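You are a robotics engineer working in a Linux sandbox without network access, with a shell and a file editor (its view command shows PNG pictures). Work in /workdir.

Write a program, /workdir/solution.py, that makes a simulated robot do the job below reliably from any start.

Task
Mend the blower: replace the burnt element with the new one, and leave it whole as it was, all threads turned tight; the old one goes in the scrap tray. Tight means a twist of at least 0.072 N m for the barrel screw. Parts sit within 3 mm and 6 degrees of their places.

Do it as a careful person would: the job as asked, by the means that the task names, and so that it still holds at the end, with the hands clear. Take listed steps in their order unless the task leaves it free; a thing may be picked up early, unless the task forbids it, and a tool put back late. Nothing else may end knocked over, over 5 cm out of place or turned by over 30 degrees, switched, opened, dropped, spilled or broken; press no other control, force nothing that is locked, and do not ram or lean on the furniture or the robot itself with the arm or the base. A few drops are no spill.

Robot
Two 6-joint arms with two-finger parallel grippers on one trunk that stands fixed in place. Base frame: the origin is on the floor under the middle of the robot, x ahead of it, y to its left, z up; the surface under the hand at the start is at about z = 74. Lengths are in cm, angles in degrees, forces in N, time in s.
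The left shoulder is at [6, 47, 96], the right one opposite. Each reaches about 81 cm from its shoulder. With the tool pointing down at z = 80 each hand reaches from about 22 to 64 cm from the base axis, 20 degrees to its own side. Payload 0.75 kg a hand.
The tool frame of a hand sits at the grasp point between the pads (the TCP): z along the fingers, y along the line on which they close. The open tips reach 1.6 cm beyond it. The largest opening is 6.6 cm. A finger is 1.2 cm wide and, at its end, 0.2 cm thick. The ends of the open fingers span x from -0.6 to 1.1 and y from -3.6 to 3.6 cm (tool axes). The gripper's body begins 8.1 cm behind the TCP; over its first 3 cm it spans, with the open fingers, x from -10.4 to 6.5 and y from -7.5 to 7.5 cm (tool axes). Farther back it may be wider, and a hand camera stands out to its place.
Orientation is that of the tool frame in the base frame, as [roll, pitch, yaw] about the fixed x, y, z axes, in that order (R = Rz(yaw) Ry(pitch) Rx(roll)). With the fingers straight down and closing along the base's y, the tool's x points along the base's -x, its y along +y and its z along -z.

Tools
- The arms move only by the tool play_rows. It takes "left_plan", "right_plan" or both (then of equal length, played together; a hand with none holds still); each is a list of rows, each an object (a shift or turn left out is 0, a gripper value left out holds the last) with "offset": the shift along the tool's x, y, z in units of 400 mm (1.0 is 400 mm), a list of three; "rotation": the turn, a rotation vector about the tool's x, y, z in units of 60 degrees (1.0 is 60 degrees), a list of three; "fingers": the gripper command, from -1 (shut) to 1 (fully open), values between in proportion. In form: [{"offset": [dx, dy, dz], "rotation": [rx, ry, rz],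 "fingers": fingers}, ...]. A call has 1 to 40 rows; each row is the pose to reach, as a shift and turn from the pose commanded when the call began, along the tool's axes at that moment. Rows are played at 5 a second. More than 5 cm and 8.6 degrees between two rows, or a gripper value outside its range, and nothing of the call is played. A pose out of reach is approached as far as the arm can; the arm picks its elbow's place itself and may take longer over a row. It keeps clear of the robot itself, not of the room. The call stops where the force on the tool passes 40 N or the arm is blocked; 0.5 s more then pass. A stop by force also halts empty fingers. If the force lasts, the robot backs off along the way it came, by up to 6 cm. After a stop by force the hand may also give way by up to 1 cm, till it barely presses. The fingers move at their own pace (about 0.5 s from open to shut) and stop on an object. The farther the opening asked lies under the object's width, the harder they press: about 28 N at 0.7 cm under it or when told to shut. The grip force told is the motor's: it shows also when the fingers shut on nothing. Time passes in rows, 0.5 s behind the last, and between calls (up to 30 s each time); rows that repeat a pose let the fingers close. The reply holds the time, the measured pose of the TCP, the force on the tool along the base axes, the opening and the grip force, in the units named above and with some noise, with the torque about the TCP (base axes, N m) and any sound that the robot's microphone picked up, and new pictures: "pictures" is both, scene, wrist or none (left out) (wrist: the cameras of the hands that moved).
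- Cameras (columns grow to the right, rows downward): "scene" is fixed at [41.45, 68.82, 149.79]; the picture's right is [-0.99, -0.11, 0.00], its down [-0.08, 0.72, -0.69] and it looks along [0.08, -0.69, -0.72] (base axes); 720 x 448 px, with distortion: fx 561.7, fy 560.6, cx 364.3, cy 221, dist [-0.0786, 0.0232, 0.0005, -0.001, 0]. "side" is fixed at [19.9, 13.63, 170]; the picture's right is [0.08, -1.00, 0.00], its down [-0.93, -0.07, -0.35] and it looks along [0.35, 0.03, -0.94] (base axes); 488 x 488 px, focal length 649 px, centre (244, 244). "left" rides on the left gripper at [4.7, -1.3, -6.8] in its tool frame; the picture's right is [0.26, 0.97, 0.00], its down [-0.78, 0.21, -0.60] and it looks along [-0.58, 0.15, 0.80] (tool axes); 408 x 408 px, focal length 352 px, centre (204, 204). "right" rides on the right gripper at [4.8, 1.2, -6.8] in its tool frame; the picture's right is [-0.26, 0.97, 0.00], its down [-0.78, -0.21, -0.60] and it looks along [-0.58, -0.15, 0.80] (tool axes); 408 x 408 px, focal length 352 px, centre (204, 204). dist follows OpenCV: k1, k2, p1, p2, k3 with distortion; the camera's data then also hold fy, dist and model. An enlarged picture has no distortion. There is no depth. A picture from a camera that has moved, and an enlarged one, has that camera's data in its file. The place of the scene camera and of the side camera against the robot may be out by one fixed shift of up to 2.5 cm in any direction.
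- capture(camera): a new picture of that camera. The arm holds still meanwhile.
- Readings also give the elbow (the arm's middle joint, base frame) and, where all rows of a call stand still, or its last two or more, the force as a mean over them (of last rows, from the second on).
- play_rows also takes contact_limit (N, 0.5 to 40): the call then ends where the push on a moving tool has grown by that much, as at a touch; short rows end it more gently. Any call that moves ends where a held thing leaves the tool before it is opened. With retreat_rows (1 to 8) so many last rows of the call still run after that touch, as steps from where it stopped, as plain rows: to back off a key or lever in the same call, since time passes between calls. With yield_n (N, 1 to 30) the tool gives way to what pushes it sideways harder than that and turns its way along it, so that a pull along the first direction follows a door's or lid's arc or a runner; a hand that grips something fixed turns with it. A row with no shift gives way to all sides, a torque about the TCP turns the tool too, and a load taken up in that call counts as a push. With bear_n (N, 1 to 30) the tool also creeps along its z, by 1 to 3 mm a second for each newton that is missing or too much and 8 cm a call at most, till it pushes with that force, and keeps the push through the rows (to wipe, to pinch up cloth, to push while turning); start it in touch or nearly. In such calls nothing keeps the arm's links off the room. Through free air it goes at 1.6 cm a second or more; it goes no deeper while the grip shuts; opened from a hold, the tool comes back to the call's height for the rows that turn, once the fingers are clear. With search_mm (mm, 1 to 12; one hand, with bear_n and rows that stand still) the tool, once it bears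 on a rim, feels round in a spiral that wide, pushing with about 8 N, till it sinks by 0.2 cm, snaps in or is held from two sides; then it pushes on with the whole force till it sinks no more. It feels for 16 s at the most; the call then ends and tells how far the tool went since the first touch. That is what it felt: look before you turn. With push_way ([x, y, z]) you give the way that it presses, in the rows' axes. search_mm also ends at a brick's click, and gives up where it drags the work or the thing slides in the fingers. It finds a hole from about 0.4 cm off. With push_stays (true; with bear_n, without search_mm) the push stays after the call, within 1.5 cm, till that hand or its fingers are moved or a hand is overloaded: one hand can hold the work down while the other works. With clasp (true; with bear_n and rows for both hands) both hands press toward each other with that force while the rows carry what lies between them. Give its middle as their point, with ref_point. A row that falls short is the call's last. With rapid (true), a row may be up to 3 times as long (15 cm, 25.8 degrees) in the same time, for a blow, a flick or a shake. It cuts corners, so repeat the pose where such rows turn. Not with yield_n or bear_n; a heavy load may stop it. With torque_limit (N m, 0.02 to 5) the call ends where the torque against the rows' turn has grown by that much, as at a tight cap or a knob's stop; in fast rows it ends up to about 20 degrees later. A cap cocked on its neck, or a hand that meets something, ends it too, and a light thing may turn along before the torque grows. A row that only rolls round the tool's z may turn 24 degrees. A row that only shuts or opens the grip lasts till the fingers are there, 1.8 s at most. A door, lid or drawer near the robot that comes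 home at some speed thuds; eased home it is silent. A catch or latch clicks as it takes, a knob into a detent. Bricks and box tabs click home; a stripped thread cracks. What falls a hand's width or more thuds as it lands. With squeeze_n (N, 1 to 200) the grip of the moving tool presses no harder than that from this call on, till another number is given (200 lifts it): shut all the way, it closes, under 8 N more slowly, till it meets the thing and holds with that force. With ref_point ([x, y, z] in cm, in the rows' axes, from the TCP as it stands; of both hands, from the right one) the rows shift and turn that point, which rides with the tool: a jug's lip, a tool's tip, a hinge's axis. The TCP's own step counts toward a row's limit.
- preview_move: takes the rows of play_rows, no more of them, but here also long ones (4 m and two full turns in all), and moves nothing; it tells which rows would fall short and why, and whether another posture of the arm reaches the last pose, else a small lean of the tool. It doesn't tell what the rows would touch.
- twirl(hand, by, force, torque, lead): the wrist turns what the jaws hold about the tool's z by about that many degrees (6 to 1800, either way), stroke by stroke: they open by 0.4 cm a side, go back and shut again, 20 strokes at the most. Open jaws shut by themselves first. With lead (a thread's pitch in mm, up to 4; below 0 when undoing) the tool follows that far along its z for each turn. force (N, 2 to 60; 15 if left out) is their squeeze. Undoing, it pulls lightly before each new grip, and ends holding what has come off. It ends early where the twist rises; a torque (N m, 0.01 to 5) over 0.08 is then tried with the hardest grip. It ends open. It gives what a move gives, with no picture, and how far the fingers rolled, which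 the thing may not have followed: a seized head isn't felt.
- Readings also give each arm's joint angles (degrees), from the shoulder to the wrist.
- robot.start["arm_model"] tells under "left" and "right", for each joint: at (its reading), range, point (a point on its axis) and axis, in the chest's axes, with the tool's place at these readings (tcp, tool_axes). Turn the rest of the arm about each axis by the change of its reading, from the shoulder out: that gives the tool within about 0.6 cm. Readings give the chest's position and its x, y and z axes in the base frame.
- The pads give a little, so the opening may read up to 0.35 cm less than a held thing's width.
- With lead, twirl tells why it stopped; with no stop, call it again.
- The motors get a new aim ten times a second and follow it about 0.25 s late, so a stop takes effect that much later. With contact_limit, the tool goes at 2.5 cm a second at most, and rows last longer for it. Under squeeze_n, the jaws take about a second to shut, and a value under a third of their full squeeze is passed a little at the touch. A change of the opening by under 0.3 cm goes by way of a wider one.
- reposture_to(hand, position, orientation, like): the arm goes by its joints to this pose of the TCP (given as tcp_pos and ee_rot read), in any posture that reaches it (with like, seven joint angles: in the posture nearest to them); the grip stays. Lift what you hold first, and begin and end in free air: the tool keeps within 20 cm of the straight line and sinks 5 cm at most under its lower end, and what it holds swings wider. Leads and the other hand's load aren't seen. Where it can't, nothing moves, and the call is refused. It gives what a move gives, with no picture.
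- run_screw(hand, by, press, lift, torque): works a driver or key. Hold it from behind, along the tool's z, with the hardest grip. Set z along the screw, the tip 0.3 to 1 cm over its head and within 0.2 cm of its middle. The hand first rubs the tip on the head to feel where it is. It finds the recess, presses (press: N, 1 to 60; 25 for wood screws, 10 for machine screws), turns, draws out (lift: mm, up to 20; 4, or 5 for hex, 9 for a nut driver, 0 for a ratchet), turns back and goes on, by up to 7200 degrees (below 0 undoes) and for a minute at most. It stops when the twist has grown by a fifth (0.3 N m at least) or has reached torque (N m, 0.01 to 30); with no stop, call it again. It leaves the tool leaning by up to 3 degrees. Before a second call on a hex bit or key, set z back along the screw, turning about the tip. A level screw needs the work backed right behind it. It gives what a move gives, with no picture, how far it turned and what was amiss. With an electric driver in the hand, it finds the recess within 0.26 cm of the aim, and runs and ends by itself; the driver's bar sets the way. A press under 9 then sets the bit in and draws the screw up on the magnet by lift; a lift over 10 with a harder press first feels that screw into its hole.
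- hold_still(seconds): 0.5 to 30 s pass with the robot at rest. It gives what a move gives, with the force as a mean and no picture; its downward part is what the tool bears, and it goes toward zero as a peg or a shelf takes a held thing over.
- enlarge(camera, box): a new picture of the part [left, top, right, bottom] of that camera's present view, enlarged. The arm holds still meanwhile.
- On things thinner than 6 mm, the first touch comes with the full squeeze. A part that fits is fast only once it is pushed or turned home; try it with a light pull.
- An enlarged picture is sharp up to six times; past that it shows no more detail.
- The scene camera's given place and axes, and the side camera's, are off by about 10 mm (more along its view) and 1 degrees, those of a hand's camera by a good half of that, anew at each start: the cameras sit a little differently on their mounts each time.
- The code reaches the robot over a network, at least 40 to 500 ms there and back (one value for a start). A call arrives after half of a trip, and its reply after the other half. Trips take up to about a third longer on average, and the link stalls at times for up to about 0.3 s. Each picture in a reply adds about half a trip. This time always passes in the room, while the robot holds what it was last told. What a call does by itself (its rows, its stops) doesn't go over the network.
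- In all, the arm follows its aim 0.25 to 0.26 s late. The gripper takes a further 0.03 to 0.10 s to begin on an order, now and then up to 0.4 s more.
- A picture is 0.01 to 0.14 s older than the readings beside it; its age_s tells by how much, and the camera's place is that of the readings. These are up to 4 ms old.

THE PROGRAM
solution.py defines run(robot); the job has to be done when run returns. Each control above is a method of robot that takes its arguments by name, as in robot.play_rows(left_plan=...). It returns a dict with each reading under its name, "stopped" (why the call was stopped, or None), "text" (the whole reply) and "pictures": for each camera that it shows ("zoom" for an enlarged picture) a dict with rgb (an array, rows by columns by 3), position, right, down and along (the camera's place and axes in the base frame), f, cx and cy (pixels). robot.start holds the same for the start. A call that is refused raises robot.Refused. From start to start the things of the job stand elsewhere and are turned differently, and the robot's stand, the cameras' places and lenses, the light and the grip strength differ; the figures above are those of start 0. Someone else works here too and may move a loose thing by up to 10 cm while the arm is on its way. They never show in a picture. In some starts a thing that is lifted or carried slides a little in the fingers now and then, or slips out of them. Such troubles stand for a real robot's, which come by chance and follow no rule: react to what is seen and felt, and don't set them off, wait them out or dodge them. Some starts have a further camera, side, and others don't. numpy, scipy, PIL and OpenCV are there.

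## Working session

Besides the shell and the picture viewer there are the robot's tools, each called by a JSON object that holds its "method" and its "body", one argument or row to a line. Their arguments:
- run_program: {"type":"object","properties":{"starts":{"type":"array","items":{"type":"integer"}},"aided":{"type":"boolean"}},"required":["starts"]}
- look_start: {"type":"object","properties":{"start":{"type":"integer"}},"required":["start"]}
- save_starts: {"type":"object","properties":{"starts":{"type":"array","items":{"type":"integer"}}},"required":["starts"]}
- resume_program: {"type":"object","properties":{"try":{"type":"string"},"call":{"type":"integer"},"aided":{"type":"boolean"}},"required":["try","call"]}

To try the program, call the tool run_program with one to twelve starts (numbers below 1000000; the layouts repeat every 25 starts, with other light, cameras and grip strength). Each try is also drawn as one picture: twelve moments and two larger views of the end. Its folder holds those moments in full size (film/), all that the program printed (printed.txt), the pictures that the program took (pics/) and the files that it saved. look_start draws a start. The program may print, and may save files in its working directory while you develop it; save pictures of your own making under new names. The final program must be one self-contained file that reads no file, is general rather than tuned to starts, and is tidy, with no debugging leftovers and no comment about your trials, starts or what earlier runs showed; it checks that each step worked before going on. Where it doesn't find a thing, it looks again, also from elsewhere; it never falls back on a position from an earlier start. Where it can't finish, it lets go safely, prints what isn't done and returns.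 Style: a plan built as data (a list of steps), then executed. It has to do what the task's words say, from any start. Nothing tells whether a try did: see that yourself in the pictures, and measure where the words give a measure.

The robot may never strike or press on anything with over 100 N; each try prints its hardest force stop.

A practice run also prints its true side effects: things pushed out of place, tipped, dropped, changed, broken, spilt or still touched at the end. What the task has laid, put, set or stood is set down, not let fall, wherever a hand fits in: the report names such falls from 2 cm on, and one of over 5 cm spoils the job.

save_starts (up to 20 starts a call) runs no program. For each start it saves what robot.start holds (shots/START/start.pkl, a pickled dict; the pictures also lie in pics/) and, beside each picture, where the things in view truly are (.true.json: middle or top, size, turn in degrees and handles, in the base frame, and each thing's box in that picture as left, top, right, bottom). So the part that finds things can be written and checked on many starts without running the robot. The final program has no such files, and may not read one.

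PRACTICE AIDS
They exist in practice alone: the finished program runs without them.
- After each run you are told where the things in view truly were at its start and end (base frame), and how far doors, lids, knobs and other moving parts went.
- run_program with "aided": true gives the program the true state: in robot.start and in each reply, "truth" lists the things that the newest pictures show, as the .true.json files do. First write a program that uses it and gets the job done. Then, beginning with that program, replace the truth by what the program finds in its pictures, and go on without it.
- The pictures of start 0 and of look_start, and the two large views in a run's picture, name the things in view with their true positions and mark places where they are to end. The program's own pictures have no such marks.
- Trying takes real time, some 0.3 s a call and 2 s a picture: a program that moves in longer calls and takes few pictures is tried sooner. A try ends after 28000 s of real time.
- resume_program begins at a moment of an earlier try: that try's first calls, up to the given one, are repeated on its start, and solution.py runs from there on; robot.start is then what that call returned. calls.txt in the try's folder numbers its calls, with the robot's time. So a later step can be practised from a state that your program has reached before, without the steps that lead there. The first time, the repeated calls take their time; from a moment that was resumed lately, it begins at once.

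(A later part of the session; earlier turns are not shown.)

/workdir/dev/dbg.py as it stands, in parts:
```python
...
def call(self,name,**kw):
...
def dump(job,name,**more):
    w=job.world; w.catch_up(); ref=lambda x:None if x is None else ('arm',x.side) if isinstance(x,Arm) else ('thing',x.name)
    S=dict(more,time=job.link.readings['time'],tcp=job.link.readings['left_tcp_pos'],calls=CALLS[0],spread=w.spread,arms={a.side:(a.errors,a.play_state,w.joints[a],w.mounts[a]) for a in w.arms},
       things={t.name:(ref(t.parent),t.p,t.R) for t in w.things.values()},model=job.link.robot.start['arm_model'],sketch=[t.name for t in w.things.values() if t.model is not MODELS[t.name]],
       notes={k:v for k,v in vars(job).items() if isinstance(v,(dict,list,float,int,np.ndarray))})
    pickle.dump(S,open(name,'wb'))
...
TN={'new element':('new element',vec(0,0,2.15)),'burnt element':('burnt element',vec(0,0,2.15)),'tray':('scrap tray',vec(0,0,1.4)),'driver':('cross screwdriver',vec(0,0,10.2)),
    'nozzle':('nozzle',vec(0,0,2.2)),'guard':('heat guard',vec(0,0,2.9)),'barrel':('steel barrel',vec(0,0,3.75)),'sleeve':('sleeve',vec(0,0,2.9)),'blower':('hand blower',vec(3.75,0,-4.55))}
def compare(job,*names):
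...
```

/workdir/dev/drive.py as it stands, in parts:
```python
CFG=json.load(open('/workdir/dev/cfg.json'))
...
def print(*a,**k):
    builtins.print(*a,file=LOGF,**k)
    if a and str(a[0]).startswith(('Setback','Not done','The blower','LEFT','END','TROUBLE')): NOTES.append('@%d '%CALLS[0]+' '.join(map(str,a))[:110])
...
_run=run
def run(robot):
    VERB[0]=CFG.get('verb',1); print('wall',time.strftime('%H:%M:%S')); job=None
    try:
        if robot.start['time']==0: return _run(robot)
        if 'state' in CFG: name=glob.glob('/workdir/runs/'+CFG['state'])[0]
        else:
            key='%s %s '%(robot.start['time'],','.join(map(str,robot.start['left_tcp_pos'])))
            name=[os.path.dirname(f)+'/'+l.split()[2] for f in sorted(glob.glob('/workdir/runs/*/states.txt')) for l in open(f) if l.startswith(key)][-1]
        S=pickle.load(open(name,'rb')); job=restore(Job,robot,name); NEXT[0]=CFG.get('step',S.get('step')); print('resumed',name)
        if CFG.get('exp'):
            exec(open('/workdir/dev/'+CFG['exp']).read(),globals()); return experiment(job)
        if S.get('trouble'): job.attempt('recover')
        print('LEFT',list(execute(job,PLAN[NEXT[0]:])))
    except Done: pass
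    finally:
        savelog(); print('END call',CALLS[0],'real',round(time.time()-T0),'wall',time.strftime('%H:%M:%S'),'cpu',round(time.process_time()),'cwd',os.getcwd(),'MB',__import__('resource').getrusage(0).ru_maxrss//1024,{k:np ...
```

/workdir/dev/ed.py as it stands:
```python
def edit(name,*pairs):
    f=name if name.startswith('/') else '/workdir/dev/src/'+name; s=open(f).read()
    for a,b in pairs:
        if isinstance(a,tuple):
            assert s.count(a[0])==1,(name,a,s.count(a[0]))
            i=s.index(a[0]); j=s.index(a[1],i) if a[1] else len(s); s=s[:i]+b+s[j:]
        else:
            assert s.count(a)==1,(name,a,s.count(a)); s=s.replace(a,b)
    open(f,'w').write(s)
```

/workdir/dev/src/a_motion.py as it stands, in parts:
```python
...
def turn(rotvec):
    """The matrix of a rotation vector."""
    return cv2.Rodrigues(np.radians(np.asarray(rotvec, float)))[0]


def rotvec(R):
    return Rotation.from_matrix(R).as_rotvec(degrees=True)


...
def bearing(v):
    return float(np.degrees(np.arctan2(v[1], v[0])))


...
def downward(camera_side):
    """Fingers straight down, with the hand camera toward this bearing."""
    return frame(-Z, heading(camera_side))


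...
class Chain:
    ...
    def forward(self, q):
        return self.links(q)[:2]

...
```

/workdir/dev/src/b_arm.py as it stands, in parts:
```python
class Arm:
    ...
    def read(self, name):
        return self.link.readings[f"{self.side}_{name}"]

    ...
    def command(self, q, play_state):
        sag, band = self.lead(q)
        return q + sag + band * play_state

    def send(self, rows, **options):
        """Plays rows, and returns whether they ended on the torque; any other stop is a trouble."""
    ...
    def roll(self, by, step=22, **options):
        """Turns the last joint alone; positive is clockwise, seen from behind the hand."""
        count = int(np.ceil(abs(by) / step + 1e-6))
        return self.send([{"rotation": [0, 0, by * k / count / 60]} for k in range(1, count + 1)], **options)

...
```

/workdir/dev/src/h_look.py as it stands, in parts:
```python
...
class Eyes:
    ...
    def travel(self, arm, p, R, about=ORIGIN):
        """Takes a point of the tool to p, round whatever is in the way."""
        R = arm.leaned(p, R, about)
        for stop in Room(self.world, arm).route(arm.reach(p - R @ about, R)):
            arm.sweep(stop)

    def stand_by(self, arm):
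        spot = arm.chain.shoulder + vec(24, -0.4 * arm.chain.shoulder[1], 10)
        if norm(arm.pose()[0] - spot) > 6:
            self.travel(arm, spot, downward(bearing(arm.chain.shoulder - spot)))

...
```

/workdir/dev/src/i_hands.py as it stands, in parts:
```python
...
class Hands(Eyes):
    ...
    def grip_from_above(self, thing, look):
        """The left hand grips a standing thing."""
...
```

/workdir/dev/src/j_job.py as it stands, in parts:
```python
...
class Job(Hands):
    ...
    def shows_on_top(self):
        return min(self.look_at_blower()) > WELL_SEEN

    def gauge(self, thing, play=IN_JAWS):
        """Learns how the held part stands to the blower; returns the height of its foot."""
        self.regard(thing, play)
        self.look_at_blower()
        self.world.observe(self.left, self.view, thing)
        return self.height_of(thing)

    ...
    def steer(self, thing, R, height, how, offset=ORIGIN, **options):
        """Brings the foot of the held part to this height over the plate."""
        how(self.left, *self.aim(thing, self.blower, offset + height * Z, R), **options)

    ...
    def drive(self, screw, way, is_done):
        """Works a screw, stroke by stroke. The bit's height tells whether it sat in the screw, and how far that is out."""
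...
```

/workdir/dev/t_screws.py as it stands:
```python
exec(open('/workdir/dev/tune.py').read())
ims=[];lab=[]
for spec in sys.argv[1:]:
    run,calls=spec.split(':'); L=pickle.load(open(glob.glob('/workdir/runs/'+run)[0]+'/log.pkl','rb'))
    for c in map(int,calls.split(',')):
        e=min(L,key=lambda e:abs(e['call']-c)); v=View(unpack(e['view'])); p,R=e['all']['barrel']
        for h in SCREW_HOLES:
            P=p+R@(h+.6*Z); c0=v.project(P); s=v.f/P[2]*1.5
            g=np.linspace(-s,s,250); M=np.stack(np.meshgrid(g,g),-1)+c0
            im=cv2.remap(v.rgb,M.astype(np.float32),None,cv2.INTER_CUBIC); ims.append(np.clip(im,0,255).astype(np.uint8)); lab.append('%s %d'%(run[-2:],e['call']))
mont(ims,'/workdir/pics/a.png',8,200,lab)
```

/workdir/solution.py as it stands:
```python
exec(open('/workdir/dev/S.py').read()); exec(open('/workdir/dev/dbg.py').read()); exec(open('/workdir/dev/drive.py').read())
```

```bash
cd /workdir; cat dev/S.py; sed -n 68,73p runs/069_start53/log.txt | cut -c1-250; sed -n 117,135p runs/069_start53/log.txt | cut -c1-250; for s in 51 58 63 67 70 71; do echo == $s; grep -A14 "STEP 17" runs/069_start$s/log.txt | grep "gauge\|=\|stroke" | cut -c1-220 | head -12; done; cat dev/exp.py | head -40
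```

```text
import glob,pickle,sys,time
for _f in sorted(glob.glob('/workdir/dev/src/[a-y]_*.py')): exec(compile(open(_f).read(),_f,'exec'))
np.set_printoptions(precision=2,suppress=True,linewidth=200)
START=pickle.load(open('/workdir/shots/0/start.pkl','rb'))
def slim(r): return {k:v for k,v in r.items() if k not in('pictures','text')}
def arms(robot):
    if 'arm_model' not in robot.start: robot.start['arm_model']=START['arm_model']
    k=Link(robot); return k,Arm(k,'left'),Arm(k,'right')
def truth(k,name):
    return [t for t in k.readings.get('truth',[]) if name in t['name'] and 'centre' in t]
def brief(k,name): print('     ',[(t['name'][:9],t['centre'],t['yaw'],t['tilt']) for t in truth(k,name)])
def extra(k):
    L=[l for l in k.readings['text'].split('\n') if not l.startswith(('time:','left_','right_','chest','left joints','right joints'))]
    if L: print('   TEXT',L)
def show(A,tag=''):
    print(tag,'t',A.link.readings['time'],A.read('tcp_pos'),A.read('ee_rot'),'F',A.read('wrist_force'),'M',A.read('moment'),'gap',A.gap,A.link.readings['stopped'] or '')
def Rm(e): return Rotation.from_euler('xyz',e,degrees=True).as_matrix()
def spin(A,tip,ax,ang,P=None,step=8.,dz=0):
    p0,R0=A.pose(); P=p0+R0@tip if P is None else P; a=R0@ax; n=int(max(1,np.ceil(abs(ang)/step))); Q=[]; q=A.q
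    for i in range(1,n+1):
        R=turn(a*ang*i/n)@R0; q=A.reach(P+a*dz*i/n-R@tip,R,q); Q.append(q)
    return Q
def cal0(L):
    L.errors[OFFSETS]=[0.3,0.45,-2.2,0,-2.1,0.4]
    G=turn([1.5,1.5,0])@downward(180); tip=vec(0,.05,12.85); S=vec(45.13,27.69,85.3)+[.09,.08,0]
    q=L.chain.solve(S-G@tip,G); p,R=L.pose_at(q); L.errors[18:21]=vec(45.5,27.1,85.2)-p-R@tip
    return L.errors[18:21],R[:,2]
def tr(k,*names):
    out=[]
    for n in names:
        for t in truth(k,n): out.append('%s %s y%s t%s'%(t['name'].split()[-1][:4],t['centre'],t['yaw'],t['tilt']))
    print('    ','; '.join(out),(k.readings['stopped'] or '')[:60],[l for l in k.readings['text'].split('\n') if 'heard' in l] or '')
STEP 12 take_off barrel call 568 t 751.8 real 871
  > 568 pull_off barrel
   shut 577 left barrel gap [3.23] h 6.10 off [0.   0.04 0.  ] axis [-0.  0. -1.]
   gauge 582 barrel [-0.14 -0.    0.98] [ 0.19 -0.17 -0.  ] fit blo91 boa0 sle100 bar98 F [2.6, -0.7, -6.6]
   = 595 blower err[0.39 0.15 0.26] tilt 0.1/0 yaw 0/-90.0; barrel err[0.28 0.25 0.16] tilt 0.0/0 yaw -90/180.0
STEP 13 take_off sleeve call 595 t 785.7 real 918
STEP 17 put_on barrel call 864 t 1113.0 real 1277
  > 864 pick_standing barrel
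   shut 878 left barrel gap [3.23] h 6.15 off [-0.01  0.02 -0.  ] axis [ 0. -0. -1.]
   gauge 885 barrel [ 0.01 -0.05  9.66] [ 0.21  1.4  -0.01] fit blo100 boa97 sle100 bar99 F [15.9, -9.2, 1.9]
   gauge 888 barrel [ 0.03 -0.05  8.3 ] [ 0.04 -0.02 -0.17] fit blo100 boa100 sle100 bar99 F [14.2, -8.9, 1.2]
   gauge 892 barrel [0.02 0.05 7.21] [-0.04 -0.12 -0.08] fit blo100 boa100 sle100 bar99 F [-9.8, 6.3, -3.8]
   gauge 904 barrel [-0.02  0.02  6.16] [0.3  0.27 0.1 ] fit blo100 boa100 sle100 bar99 F [-2.2, 1.6, 1.8]
   gauge 907 barrel [-0.02 -0.08  1.19] [-0.13  0.11 -0.04] fit blo96 boa0 sle100 bar98 F [1.2, 0.0, 2.6]
   gauge 913 barrel [-0.    0.05  0.  ] [0.02 0.32 0.04] fit blo94 boa0 sle89 bar96 F [2.5, -2.2, 9.4]
   = 915 blower err[0.45 0.17 0.27] tilt 0.1/0 yaw 0/-90.0; barrel err[0.43 0.11 0.28] tilt 0.1/0 yaw 0/-90.0
STEP 18 tighten 0 call 915 t 1166.4 real 1331
  > 915 pick_lying driver
   shut 930 right driver gap [2.58] h 10.90 off [ 0.   -0.02  0.61] axis [-1.  0.  0.]
  > 932 hand_over driver
   shut 955 left driver gap [2.25] h 12.86 off [-0.06  0.03 -0.  ] axis [ 0. -0. -1.]
   sight 964 [-0.12  0.07 12.96] d [ 0.12 -0.05  0.09] roll -100 gap 2.25 fit [0.95, 0.98]
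TOUCH [-0.03 -0.05 -0.04] tip [-0.12  0.07 12.92] d [ 0.   -0.   -0.04]
   stroke 982 n 8 0 1 False M -0.05 q7 -135 pre [ 0.04 -0.14  0.6 ] at [ 0.15 -0.07  0.56] fit blo92 boa0 bar98 [85.0, 85.1]
   sight 989 [-0.    0.03 12.97] d [ 0.12 -0.04  0.05] roll -100 gap 2.25 fit [0.95, 0.98]
== 51
   gauge 856 barrel [0.4  0.03 9.95] [ 0.12 -0.07 -0.  ] fit blo100 boa97 sle100 bar84 F [17.8, -10.7, 3.4]
   gauge 862 barrel [-0.03 -0.02  8.31] [ 0.07  0.02 -0.18] fit blo100 boa100 sle100 bar84 F [16.0, -11.2, 2.2]
   gauge 865 barrel [-0.07 -0.01  7.19] [0.09 0.14 0.01] fit blo99 boa100 sle100 bar84 F [18.2, -11.6, 2.3]
   gauge 877 barrel [-0.08 -0.04  6.14] [-0.3   1.49 -0.1 ] fit blo100 boa100 sle0 bar98 F [1.2, -1.2, 3.0]
   gauge 880 barrel [-0.03  0.05  1.28] [ 0.01 -0.55 -0.12] fit blo100 boa0 sle31 bar97 F [0.7, -0.2, 4.4]
   gauge 893 barrel [ 0.06 -0.06 -0.01] [ 0.   -0.04 -0.14] fit blo98 boa0 sle100 bar95 F [4.3, -3.4, 10.0]
   = 895 blower err[-0.4  -0.19  0.24] tilt 0.2/0 yaw -0/-90.0; barrel err[-0.39 -0.1   0.26] tilt 0.2/0 yaw -0/-90.0
== 58
   gauge 1251 barrel [ 0.11  0.01 11.07] [-4.75 -3.1   0.38] fit blo100 boa99 sle100 bar97 F [-11.1, 11.3, -6.4]
   gauge 1258 barrel [-0.01 -0.04  8.24] [-1.94 -1.97 -0.  ] fit blo100 boa100 sle100 bar99 F [1.2, -1.3, 2.4]
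   gauge 1263 barrel [-0.01  0.13  7.28] [-0.96 -1.19 -0.02] fit blo100 boa100 sle100 bar98 F [2.6, -3.8, -5.6]
   gauge 1275 barrel [-0.12  0.07  6.32] [-0.61 -0.52 -0.23] fit blo100 boa100 sle100 bar99 F [0.6, 0.4, 1.1]
   gauge 1278 barrel [0.05 0.05 1.29] [ 0.42 -1.97 -0.28] fit blo98 boa0 sle42 bar97 F [3.0, -1.8, 2.7]
   gauge 1284 barrel [ 0.07 -0.06 -0.01] [ 0.03  0.07 -0.18] fit blo98 boa0 sle88 bar97 F [6.3, -6.5, 9.9]
   = 1286 blower err[ 1.01 -0.48  0.41] tilt 0.4/0 yaw -1/-90.0; barrel err[ 0.95 -0.5   0.39] tilt 0.3/0 yaw -1/-90.0
== 63
   gauge 904 barrel [-0.06 -0.08 11.54] [-4.75 -5.39  0.11] fit blo100 boa99 sle100 bar98 F [1.7, -0.6, 2.4]
   gauge 911 barrel [ 0.02 -0.01  8.44] [-2.01 -3.11  0.12] fit blo100 boa99 sle100 bar95 F [7.3, -5.8, -2.5]
   gauge 920 barrel [-0.04 -0.08  7.01] [-1.67 -2.3   0.01] fit blo100 boa100 sle100 bar99 F [-14.5, 10.1, -6.0]
   gauge 932 barrel [-0.14  0.01  6.24] [-1.11 -1.49  0.05] fit blo100 boa100 sle100 bar99 F [-17.2, 11.8, -5.4]
   gauge 935 barrel [ 0.09 -0.09  1.43] [ 0.09 -0.74 -0.26] fit blo100 boa0 sle100 bar96 F [2.0, -0.9, 3.1]
   gauge 941 barrel [ 0.03 -0.06 -0.03] [-0.08  0.09 -0.15] fit blo97 boa0 sle97 bar93 F [12.0, -8.2, 10.9]
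   = 943 blower err[ 1.07 -0.78  0.49] tilt 0.3/0 yaw -1/-90.0; barrel err[ 1.01 -0.75  0.46] tilt 0.2/0 yaw -1/-90.0
== 67
   gauge 930 barrel [-0.11 -0.06  9.6 ] [-1.5   0.29 -0.31] fit blo100 boa100 sle100 bar96 F [2.8, -3.8, 3.9]
   gauge 941 barrel [0.   0.08 8.39] [ 0.23  0.05 -0.23] fit blo100 boa100 sle100 bar97 F [16.9, -16.6, 3.7]
   gauge 946 barrel [ 0.04 -0.04  7.29] [-0.07 -0.06  0.17] fit blo100 boa100 sle100 bar99 F [-7.7, 7.6, -0.5]
   gauge 958 barrel [-0.13 -0.12  6.29] [ 0.2   0.57 -0.15] fit blo100 boa0 sle100 bar98 F [-1.0, 1.0, -6.5]
   gauge 961 barrel [ 0.06 -0.09  1.78] [ 0.07 -0.15  0.32] fit blo100 boa0 sle49 bar96 F [16.3, -15.6, 0.1]
   gauge 968 barrel [-0.03 -0.06  0.03] [-0.08  0.2  -0.39] fit blo96 boa0 sle100 bar94 F [-0.3, 0.8, 6.2]
   = 970 blower err[-0.32  0.5   0.22] tilt 0.2/0 yaw 1/-90.0; barrel err[-0.29  0.53  0.21] tilt 0.3/0 yaw 0/-90.0
== 70
   gauge 878 barrel [-0.24 -0.11  9.69] [ 0.13  0.44 -0.6 ] fit blo100 boa93 sle100 bar83 F [12.8, -12.7, 1.8]
   gauge 884 barrel [ 0.07 -0.01  8.19] [-0.04  1.38  0.21] fit blo100 boa100 sle100 bar92 F [-10.1, 7.7, -3.9]
   gauge 888 barrel [ 0.07 -0.03  7.16] [-0.12 -0.13  0.27] fit blo100 boa100 sle100 bar96 F [12.1, -10.5, 0.5]
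   gauge 895 barrel [-0.01  0.07  6.47] [ 0.13  0.01 -0.22] fit blo100 boa100 sle100 bar94 F [-3.4, 3.0, 0.9]
   gauge 898 barrel [-0.03 -0.06  1.15] [-0.18 -0.01  0.31] fit blo100 boa0 sle93 bar92 F [0.4, -1.1, 3.2]
   gauge 908 barrel [-0.02  0.03  0.01] [-0.    0.05  0.37] fit blo97 boa0 sle100 bar88 F [-2.5, 3.4, 9.4]
   = 910 blower err[-0.02 -0.37  0.63] tilt 0.6/0 yaw -1/-90.0; barrel err[-0.16 -0.32  0.59] tilt 0.5/0 yaw -0/-90.0
== 71
   gauge 1183 barrel [-0.13 -0.11  9.76] [-0.09  0.34 -0.29] fit blo99 boa97 sle100 bar90 F [0.6, -1.3, 3.1]
   gauge 1186 barrel [0.1  0.04 8.33] [ 0.09 -0.01 -0.  ] fit blo100 boa100 sle100 bar89 F [1.3, -1.7, 4.0]
   gauge 1190 barrel [-0.03  0.06  7.13] [-0.11  1.15  0.22] fit blo100 boa100 sle100 bar99 F [-10.5, 6.6, -5.1]
   gauge 1201 barrel [-0.04  0.02  6.32] [ 0.01  0.17 -0.32] fit blo100 boa100 sle100 bar99 F [1.1, -0.5, 4.6]
   gauge 1204 barrel [-0.05 -0.01  1.05] [ 0.21  0.08 -0.4 ] fit blo98 boa0 sle33 bar97 F [0.5, -0.3, 3.5]
   gauge 1215 barrel [ 0.06 -0.09  0.04] [-0.04  0.09  0.07] fit blo95 boa0 sle100 bar90 F [1.4, -1.0, 10.4]
   = 1217 blower err[-0.3  -0.    0.08] tilt 0.2/0 yaw -0/-90.0; barrel err[-0.2   0.02  0.1 ] tilt 0.3/0 yaw -0/-90.0
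def experiment(job):
    w=job.world; L=job.left; n=w['nozzle']
    HOLDS['nozzle']=Hold(5.25,1.3,1.4,200)
    job.grip_from_above(n,lambda rest:job.look_at_blower(n))
    p,R=L.pose()
    for d in (.3,.6,.9,1.2,1.5,1.8,2.1):
        r=L.nudge(p-d*Z,R,free=False)
        print(d,L.pose()[0]-p,L.read('wrist_force'),L.gap,[t['centre'] for t in r['truth'] if t['name']=='nozzle'])
        if 'snap' in r['text']: break
    for d in (0,-.3,-.6,-.9,-1.2):
        r=L.nudge(p-d*Z,R,free=False)
        print(d,L.pose()[0]-p,L.read('wrist_force'),[t['centre'] for t in r['truth'] if t['name']=='nozzle'])
```

```bash
cd /workdir; ls -la runs/069_start51 | grep -v "c[0-9]*.pkl"; sed -n 200,206p runs/069_start51/calls.txt | cut -c1-400; cat dev/t_plays2.py; df -h /workdir | tail -1; du -sh runs
```

```text
total 5604
drwxr-xr-x   4 agent agent    4096 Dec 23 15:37 .
drwxr-xr-x 112 agent agent    4096 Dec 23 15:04 ..
-rw-r--r--   1 agent agent   34464 Jan  1  1970 calls.txt
drwxr-xr-x   2 agent agent    4096 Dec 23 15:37 film
-rw-r--r--   1 agent agent 1490282 Jan  1  1970 film.png
-rw-r--r--   1 agent agent 1063152 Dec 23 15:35 log.pkl
-rw-r--r--   1 agent agent   19396 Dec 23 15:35 log.txt
drwxr-xr-x   2 agent agent   32768 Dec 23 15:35 pics
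-rw-r--r--   1 agent agent  421509 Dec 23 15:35 plays.pkl
-rw-r--r--   1 agent agent     208 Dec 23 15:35 printed.txt
-rw-r--r--   1 agent agent     125 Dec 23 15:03 solution.py
-rw-r--r--   1 agent agent     866 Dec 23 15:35 states.txt
200 261.5 s enlarge
201 262.5 s play_rows
202 263.3 s play_rows
203 264.1 s play_rows
204 264.8 s play_rows
205 265.6 s play_rows
206 266.5 s play_rows
exec(open('/workdir/dev/S.py').read())
class RB: start=START
A=Arm(Link(RB),'left')
run,lo,hi=sys.argv[1],int(sys.argv[2]),int(sys.argv[3])
P=[p for p in pickle.load(open('/workdir/runs/'+run+'/plays.pkl','rb')) if p[1]=='left' and lo<=p[0]<=hi]
cmd=None; last=None
for c,side,q0,s0,goal,n,free,boost,q1,s1 in P:
    if n>1: cmd=None; continue
    st=np.clip(s0,-1.3,1.3) if free else s0; d=goal-q0; way=np.sign(d); mv=np.abs(d)>.03
    st=np.where(mv&(st*way<1),st+boost*(way-st),st)
    dc=A.command(goal,st)-A.command(q0,s0)
    if cmd is None: cmd=A.command(q0,s0); last=q0
    cmd=cmd+dc; J=[0,1,2,3,4]
    print(c,'F' if free else 'c',' | '.join('%5.2f %5.2f %5.2f L%5.2f'%(d[j],dc[j],(q1-q0)[j],(cmd-q1-A.lead(q1)[0])[j]) for j in (0,1,2,4)),'drift',(q0-last)[[1,2,4]]); last=q1
/dev/vda        252G  4.1G   78G   5% /
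2.4G	runs
```

```bash
cd /workdir; python3 - <<'E'
exec(open('/workdir/dev/ed.py').read())
edit('/workdir/dev/drive.py',("        if robot.start['time']==0: return _run(robot)\n","""        if robot.start['time']==0 and CFG.get('exp0'):
            exec(open('/workdir/dev/'+CFG['exp0']).read(),globals()); return experiment(Job(robot))
        if robot.start['time']==0: return _run(robot)
"""))
E
cat > dev/x_fric.py <<'E'
def experiment(job):
    L=job.left; ch=L.chain; rng=np.random.default_rng(1); REC=[]
    job.stand_by(job.right)
    job.travel(L,vec(45,19,99),downward(bearing(ch.shoulder-vec(45,19,99))))
    cmd=[L.command(L.q,L.play_state)]
    def rec(kind,path): REC.append((kind,np.array(path),job.link.readings['time'],L.q,L.read('wrist_force'),L.read('moment')))
    def go(*steps):
        o,A=ch.forward(cmd[0]); rows=[]; path=[]
        for d in steps:
            q=cmd[0]+d; p,R=ch.forward(q); path.append(q)
            rows.append({"offset":(A.T@(p-o)/40).tolist(),"rotation":(rotvec(A.T@R)/60).tolist()})
        L.send(rows); cmd[0]=q; rec('p',path)
    def hold(n,s=.5):
        for _ in range(n): job.link.call('hold_still',seconds=s); rec('h',cmd)
    S=vec(1,1,-1,1,1,1)
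    rec('h',cmd); hold(2)
    go(S,2*S,3*S); hold(6); hold(2,3)
    for _ in range(4): go(.1*S)
    for _ in range(22): go(-.1*S)
    hold(4)
    for _ in range(9): go(.3*S)
    go(-2*S); hold(3); go(2*S); hold(3); go(-1*S,-2*S,-2*S,-2*S); hold(3)
    for k in range(260):
        r=rng.random()
        if r<.15: hold(1,rng.choice([.5,1,2])); continue
        d=rng.standard_normal(6)*rng.choice([.3,.6,1.2])*vec(.6,1.3,1,1,1,1)*(rng.random(6)<.8)
        if k==0: home=cmd[0]
        d+=.15*(home-cmd[0])
        go(d) if r<.8 else go(d,d) if r<.9 else go(d/2,d)
    pickle.dump(REC,open('fric.pkl','wb'))
E
cat > dev/x_barrel.py <<'E'
def experiment(job):
    w=job.world; L=job.left; b=w['barrel']
    job.stand_by(job.right)
    job.grip_from_above(b,lambda _: job.shows_on_top())
    def rep(tag):
        job.gauge(b); print('  ##',tag,SCREWS,[(t['centre'],t['yaw'],t['tilt']) for k,t in TRUTH.items() if k=='steel barrel'])
    rep('gripped')
    for dx,dy,yaw in CFG['trials']:
        R=turn(Z*yaw); off=vec(dx,dy,0); print('TRIAL',dx,dy,yaw)
        job.steer(b,UPRIGHT,1.2,Arm.go,within=.1,step=.7)
        job.steer(b,R,1.0,Arm.settle,off,within=.05); rep('above')
        job.steer(b,R,0.45,Arm.nudge,off); rep('half')
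        if CFG.get('wiggle'):
            for a in CFG['wiggle']: L.roll(a)
            rep('wiggled')
        for h in (0,-.3): job.steer(b,R,h,Arm.nudge,off,free=False)
        rep('down')
E
echo '{"verb":1,"exp0":"x_fric.py","exp":"x_barrel.py","trials":[[0,0,0],[0,0.1,0],[0,-0.1,0],[0.1,0,0],[-0.1,0,0],[0,0,2],[0,0,-2],[0,0,4],[0,0,0]]}' > dev/cfg.json
```

```text
(no output)
```

{"method": "run_program", "body": {
  "starts": [0]
}}

```text
start 0: the program ran to its end; ended at 319 s after 324 calls; force stops 0; side effects: none; picture: runs/070_start0/film.png
truly, at the start (base frame, cm): steel barrel middle [45.5, 24.0, 88.1], turned -90.0 degrees; heat guard middle [45.5, 24.0, 87.3], turned -90.0 degrees; new element middle [54.9, 2.4, 76.1], turned -71.0 degrees; nozzle middle [45.5, 24.0, 93.5], turned -90.0 degrees; scrap tray top [51.0, -6.0, 75.3], turned -90.0 degrees; cross screwdriver middle [34.0, 0.0, 76.4], turned 90.0 degrees; hand blower middle [49.2, 24.0, 79.8], turned -90.0 degrees; blower kit board middle [44.0, 24.0, 74.9], turned -90.0 degrees; scrap tray middle [51.0, -6.0, 76.3], turned -90.0 degrees
truly, at the end (base frame, cm): steel barrel middle [45.5, 24.0, 88.1], turned -90.0 degrees; heat guard middle [45.5, 24.0, 87.3], turned -90.0 degrees; new element middle [54.9, 2.4, 76.1], turned -71.0 degrees; nozzle middle [45.5, 24.0, 93.5], turned -90.0 degrees; scrap tray top [51.0, -6.0, 75.3], turned -90.0 degrees; hand blower middle [49.2, 24.0, 79.8], turned -90.0 degrees; blower kit board middle [44.0, 24.0, 74.9], turned -90.0 degrees; cross screwdriver middle [34.0, 0.0, 76.4], turned 90.0 degrees; scrap tray middle [51.0, -6.0, 76.3], turned -90.0 degrees; blower leaflet middle [80.6, 15.7, 87.3], turned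 -108.0 degrees
@324 END call 324 real 227 wall 16:44:10 cpu 2 cwd /workdir/runs/070_start0 MB 95 {'play_rows': [262.0, 163.0, 221.
```

{"method": "resume_program", "body": {
  "try": "069_start53",
  "call": 568,
  "aided": true
}}

```text
start 53: the program crashed; ended at 752 s after 0 calls; force stops 0; side effects: none; picture: runs/071_start53/film.png
truly, at the start (base frame, cm): steel barrel middle [45.5, 19.0, 88.1], turned -90.0 degrees; heat guard middle [45.5, 19.0, 87.3], turned -90.0 degrees; new element middle [44.6, 29.0, 76.0], turned 48.0 degrees; nozzle middle [45.5, 19.0, 93.5], turned -90.0 degrees; scrap tray top [51.5, -6.7, 75.3], turned 111.0 degrees; cross screwdriver middle [34.0, -5.0, 76.4], turned 90.0 degrees; scrap tray middle [51.5, -6.7, 76.3], turned 111.0 degrees; hand blower middle [49.3, 19.0, 79.8], turned -90.0 degrees; blower kit board middle [44.0, 19.0, 74.9], turned -90.0 degrees
truly, at the end (base frame, cm): ceramic diffuser middle [45.6, 18.9, 90.4], turned -90.0 degrees; steel barrel middle [45.6, 18.9, 88.1], turned -90.0 degrees; heat guard middle [39.3, 55.0, 77.8], turned -90.0 degrees; new element middle [44.7, 29.1, 76.1], turned 48.0 degrees; nozzle middle [51.4, 55.0, 77.1], turned -90.0 degrees; scrap tray top [51.5, -6.7, 75.3], turned 111.0 degrees; hand blower middle [49.3, 18.9, 79.8], turned -90.0 degrees; blower kit board middle [44.0, 19.0, 74.9], turned -90.0 degrees; cross screwdriver middle [34.0, -4.9, 76.4], turned 90.0 degrees; scrap tray middle [51.5, -6.7, 76.3], turned 111.0 degrees
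@0 END call 0 real 910 wall 17:00:00 cpu 1 cwd /workdir/runs/071_start53 MB 87 {}
Traceback (most recent call last):
  File "<string>", line 34, in run
IndexError: list index out of range
```

```bash
cd /workdir; ls runs | tail -3; for r in runs/070* runs/071*; do head -1 $r/log.txt; tail -1 $r/log.txt | cut -c1-100; done
```

```text
069_start71
070_start0
071_start53
wall 16:40:23
END call 324 real 227 wall 16:44:10 cpu 2 cwd /workdir/runs/070_start0 MB 95 {'play_rows': [262.0, 1
wall 17:00:00
END call 0 real 910 wall 17:00:00 cpu 1 cwd /workdir/runs/071_start53 MB 87 {}
```

```bash
cd /workdir; grep c568 runs/069_start53/states.txt; echo '{"verb":1,"state":"069_start53/c568.pkl","exp":"x_barrel.py","trials":[[0,0,0],[0,0.1,0],[0,-0.1,0],[0.1,0,0],[-0.1,0,0],[0,0,2],[0,0,-2],[0,0,4],[0,0,0]]}' > dev/cfg.json
```

```text
751.8 29.85,28.01,105.89 c568.pkl
```

{"method": "resume_program", "body": {
  "try": "069_start53",
  "call": 568,
  "aided": true
}}

```text
start 53: the program ran to its end; ended at 876 s after 152 calls; force stops 0; side effects: bl barrel is still touched; picture: runs/072_start53/film.png
truly, at the start (base frame, cm): steel barrel middle [45.5, 19.0, 88.1], turned -90.0 degrees; heat guard middle [45.5, 19.0, 87.3], turned -90.0 degrees; new element middle [44.6, 29.0, 76.0], turned 48.0 degrees; nozzle middle [45.5, 19.0, 93.5], turned -90.0 degrees; scrap tray top [51.5, -6.7, 75.3], turned 111.0 degrees; cross screwdriver middle [34.0, -5.0, 76.4], turned 90.0 degrees; scrap tray middle [51.5, -6.7, 76.3], turned 111.0 degrees; hand blower middle [49.3, 19.0, 79.8], turned -90.0 degrees; blower kit board middle [44.0, 19.0, 74.9], turned -90.0 degrees
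truly, at the end (base frame, cm): ceramic diffuser middle [45.7, 18.9, 90.4], turned -106.0 degrees; steel barrel middle [45.7, 18.9, 88.1], turned -90.0 degrees; heat guard middle [39.3, 55.0, 77.8], turned -90.0 degrees; new element middle [44.7, 29.1, 76.1], turned 48.0 degrees; barrel screw middle [45.6, 22.0, 84.9], turned -51.0 degrees; barrel screw middle [45.7, 15.6, 85.0], turned 147.0 degrees; nozzle middle [51.5, 55.0, 77.1], turned -90.0 degrees; scrap tray top [51.5, -6.7, 75.3], turned 111.0 degrees; hand blower middle [49.4, 18.9, 79.8], turned -90.0 degrees; blower kit board middle [44.0, 19.0, 74.9], turned -90.0 degrees; scrap tray middle [51.5, -6.7, 76.3], turned 111.0 degrees; cross screwdriver middle [34.0, -4.9, 76.4], turned 90.0 degrees; blower leaflet middle [77.7, 15.6, 87.3], turned -74.0 degrees
@720 END call 720 real 302 wall 17:16:18 cpu 23 cwd /workdir/runs/072_start53 MB 161 {'play_rows': [93.0, 219.0, 12
```

```bash
cd /workdir; cut -c1-230 runs/072*/log.txt
```

```text
wall 17:11:19
resumed /workdir/runs/069_start53/c568.pkl
   shut 579 left barrel gap [3.23] h 6.07 off [-0.02  0.01 -0.  ] axis [ 0.  0. -1.]
   gauge 581 barrel [-0.03  0.02 -0.04] [ 0.    0.06 -0.01] fit blo91 boa0 sle93 bar96 F [-0.6, 0.0, 3.0]
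  ## gripped [([45.6, 22.0, 84.9], -59.0, 0), ([45.6, 15.8, 84.9], 123.0, 0)] [([45.6, 18.9, 88.1], -90.0, 0)]
TRIAL 0 0 0
   gauge 585 barrel [ 0.03 -0.03  1.13] [ 0.   -0.08 -0.03] fit blo88 boa0 sle92 bar97 F [12.2, -8.8, -1.1]
  ## above [([45.7, 21.9, 85.6], -60.0, 0), ([45.7, 15.7, 85.6], 123.0, 0)] [([45.7, 18.9, 89.3], -90.0, 0)]
   gauge 588 barrel [ 0.06 -0.    0.79] [-0.01  0.09  0.14] fit blo89 boa0 sle97 bar97 F [-0.4, -0.8, 3.5]
  ## half [([45.7, 21.9, 85.2], -60.0, 3), ([45.7, 15.8, 85.2], 123.0, 0)] [([45.7, 18.9, 88.9], -90.0, 0)]
   gauge 592 barrel [ 0.01 -0.01 -0.01] [0.12 0.77 0.01] fit blo90 boa0 sle92 bar97 F [1.6, -1.8, 9.9]
  ## down [([45.6, 22.0, 84.9], -59.0, 0), ([45.6, 15.8, 84.9], 131.0, 0)] [([45.7, 18.9, 88.2], -90.0, 1)]
TRIAL 0 0.1 0
   gauge 602 barrel [-0.05  0.13  0.92] [ 0.08  0.43 -0.16] fit blo90 boa0 sle75 bar97 F [1.0, -1.4, -7.1]
  ## above [([45.6, 22.1, 85.4], -60.0, 0), ([45.7, 15.9, 85.4], 131.0, 0)] [([45.6, 19.0, 89.1], -90.0, 0)]
   gauge 605 barrel [ 0.03 -0.    0.75] [-0.17  0.06 -0.05] fit blo90 boa0 sle93 bar97 F [2.3, -1.7, 2.6]
  ## half [([45.7, 22.0, 85.2], -59.0, 5), ([45.8, 15.8, 85.2], 131.0, 3)] [([45.7, 19.0, 88.9], -90.0, 0)]
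   gauge 609 barrel [-0.01  0.08 -0.01] [ 0.06  0.45 -0.07] fit blo91 boa0 sle91 bar96 F [-1.5, 0.1, 7.9]
  ## down [([45.4, 22.0, 85.1], -58.0, 29), ([45.4, 15.8, 85.1], 122.0, 29)] [([45.7, 19.0, 88.2], -90.0, 0)]
TRIAL 0 -0.1 0
   gauge 621 barrel [ 0.   -0.11  0.75] [0.18 0.36 0.5 ] fit blo93 boa0 sle100 bar98 F [13.6, -9.0, -1.7]
  ## above [([45.6, 21.9, 85.2], -48.0, 0), ([45.6, 15.7, 85.2], 125.0, 0)] [([45.7, 18.8, 88.9], -90.0, 0)]
   gauge 624 barrel [ 0.01 -0.07  0.43] [-0.03  0.02  0.28] fit blo91 boa0 sle98 bar98 F [11.0, -7.0, -1.9]
  ## half [([45.6, 22.0, 84.9], -53.0, 0), ([45.6, 15.8, 84.9], 125.0, 0)] [([45.6, 18.9, 88.6], -90.0, 0)]
   gauge 628 barrel [-0.01 -0.16 -0.01] [-0.01  0.46 -0.15] fit blo89 boa0 sle70 bar97 F [0.6, -0.4, 8.5]
  ## down [([45.6, 22.0, 84.9], -53.0, 0), ([45.6, 15.8, 84.9], 125.0, 0)] [([45.7, 18.8, 88.2], -90.0, 0)]
TRIAL 0.1 0 0
   gauge 632 barrel [ 0.08 -0.01  1.09] [-0.07  0.12  0.03] fit blo87 boa0 sle95 bar99 F [1.6, -1.4, 2.1]
  ## above [([45.7, 21.9, 85.5], -53.0, 0), ([45.7, 15.7, 85.5], 125.0, 0)] [([45.7, 18.9, 89.2], -90.0, 0)]
   gauge 635 barrel [ 0.06 -0.04  0.66] [-0.24  0.17  0.03] fit blo86 boa0 sle95 bar99 F [0.0, -0.8, 3.5]
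  ## half [([45.6, 22.1, 85.0], -50.0, 0), ([45.7, 15.8, 85.1], 125.0, 0)] [([45.7, 18.9, 88.8], -90.0, 0)]
   gauge 639 barrel [ 0.   -0.03 -0.02] [-0.04  0.88  0.07] fit blo88 boa0 sle88 bar98 F [-4.2, 2.4, 8.1]
  ## down [([45.6, 22.0, 84.9], -50.0, 0), ([45.6, 15.8, 84.9], 128.0, 0)] [([45.7, 18.9, 88.2], -90.0, 1)]
TRIAL -0.1 0 0
   gauge 656 barrel [-0.04 -0.06  0.99] [-0.41  0.4  -0.08] fit blo90 boa0 sle59 bar98 F [-8.9, 5.1, -1.7]
  ## above [([45.5, 21.9, 85.4], -50.0, 0), ([45.5, 15.7, 85.4], 128.0, 0)] [([45.6, 18.9, 89.2], -90.0, 0)]
   gauge 659 barrel [0.02 0.09 0.66] [ 0.12  0.3  -0.1 ] fit blo93 boa0 sle92 bar99 F [0.5, -1.1, 2.8]
  ## half [([45.6, 22.0, 85.0], -50.0, 0), ([45.6, 15.8, 85.0], 128.0, 0)] [([45.7, 19.0, 88.8], -90.0, 0)]
   gauge 663 barrel [-0.06  0.05 -0.  ] [0.01 0.22 0.02] fit blo92 boa0 sle54 bar97 F [2.5, -0.8, 10.8]
  ## down [([45.6, 22.0, 84.9], -50.0, 0), ([45.6, 15.8, 84.9], 128.0, 0)] [([45.6, 19.0, 88.1], -90.0, 0)]
TRIAL 0 0 2
   gauge 670 barrel [ 0.02 -0.03  0.93] [-0.28 -0.4   1.78] fit blo92 boa0 sle100 bar99 F [-1.7, 0.5, 2.1]
  ## above [([45.7, 21.9, 85.3], -48.0, 1), ([45.8, 15.7, 85.3], 130.0, 1)] [([45.6, 18.9, 89.1], -88.0, 1)]
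   gauge 673 barrel [0.05 0.01 0.4 ] [-0.13 -0.32  1.86] fit blo91 boa0 sle93 bar97 F [-2.1, 1.1, 2.4]
  ## half [([45.6, 22.0, 84.9], -48.0, 0), ([45.7, 15.7, 85.2], 128.0, 16)] [([45.7, 18.9, 88.5], -88.0, 0)]
   gauge 677 barrel [-0.02  0.02  0.  ] [0.02 0.63 1.05] fit blo90 boa0 sle89 bar96 F [-6.7, 4.0, 7.4]
  ## down [([45.6, 22.0, 84.9], -48.0, 0), ([45.4, 15.7, 85.1], 123.0, 29)] [([45.6, 18.9, 88.2], -89.0, 0)]
TRIAL 0 0 -2
   gauge 685 barrel [-0.12 -0.09  0.97] [-0.33  1.06 -1.98] fit blo93 boa0 sle100 bar98 F [0.2, -0.4, 2.5]
  ## above [([45.6, 21.9, 85.4], -50.0, 1), ([45.3, 15.7, 85.4], 124.0, 1)] [([45.6, 18.9, 89.1], -92.0, 1)]
   gauge 688 barrel [-0.05  0.06  0.48] [ 0.04  0.77 -2.27] fit blo94 boa0 sle80 bar98 F [0.8, -0.2, 1.9]
  ## half [([45.6, 22.0, 84.9], -55.0, 0), ([45.6, 15.8, 85.2], 123.0, 15)] [([45.6, 19.0, 88.5], -92.0, 0)]
   gauge 692 barrel [-0.03 -0.04  0.01] [ 0.12  1.03 -1.05] fit blo93 boa0 sle98 bar97 F [3.2, -1.9, 10.3]
  ## down [([45.6, 22.0, 84.9], -55.0, 0), ([45.8, 15.8, 85.1], 121.0, 30)] [([45.7, 18.9, 88.2], -91.0, 1)]
TRIAL 0 0 4
   gauge 700 barrel [-0.04 -0.01  0.95] [-0.    0.72  4.32] fit blo97 boa100 sle95 bar99 F [-4.9, 4.4, -0.5]
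  ## above [([45.3, 21.9, 85.4], -51.0, 1), ([45.9, 15.8, 85.4], 131.0, 1)] [([45.6, 18.9, 89.1], -86.0, 1)]
   gauge 703 barrel [-0.05  0.02  0.48] [-0.07  0.44  4.13] fit blo95 boa100 sle100 bar97 F [0.9, -0.4, 2.6]
  ## half [([45.5, 21.9, 85.2], -51.0, 7), ([45.9, 15.8, 85.2], 131.0, 2)] [([45.6, 19.0, 88.6], -86.0, 0)]
   gauge 707 barrel [-0.01 -0.06  0.01] [0.04 0.74 1.1 ] fit blo95 boa0 sle97 bar97 F [0.2, -0.3, 9.8]
  ## down [([45.8, 21.9, 85.1], -57.0, 29), ([45.5, 15.8, 85.1], 123.0, 29)] [([45.7, 18.8, 88.2], -89.0, 1)]
TRIAL 0 0 0
   gauge 713 barrel [0.04 0.04 1.08] [-0.15 -0.02 -0.46] fit blo97 boa100 sle100 bar99 F [-1.5, -0.6, 2.3]
  ## above [([45.6, 22.0, 85.5], -51.0, 0), ([45.5, 15.9, 85.5], 125.0, 0)] [([45.7, 19.0, 89.2], -90.0, 0)]
   gauge 716 barrel [0.04 0.03 0.41] [-0.12 -0.02 -0.12] fit blo96 boa100 sle100 bar98 F [0.8, -0.8, 2.8]
  ## half [([45.6, 22.0, 84.9], -51.0, 0), ([45.7, 15.8, 85.1], 146.0, 17)] [([45.7, 19.0, 88.6], -90.0, 0)]
   gauge 720 barrel [ 0.02 -0.03 -0.02] [-0.05  0.26  0.03] fit blo95 boa0 sle97 bar95 F [-1.2, 1.1, 8.7]
  ## down [([45.6, 22.0, 84.9], -51.0, 0), ([45.7, 15.6, 85.0], 147.0, 28)] [([45.7, 18.9, 88.1], -90.0, 0)]
END call 720 real 302 wall 17:16:18 cpu 23 cwd /workdir/runs/072_start53 MB 161 {'play_rows': [93.0, 219.0, 123.0], 'capture': [59.0, 58.0, 0.0]}
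```

```bash
cd /workdir; python3 dev/t_screws.py 072*:581,592,609,628,639,663,677,692,707,720,716,713 069_start51:893 069_start58:1284 069_start63:941 069_start70:908
```

```text
(no output)
```

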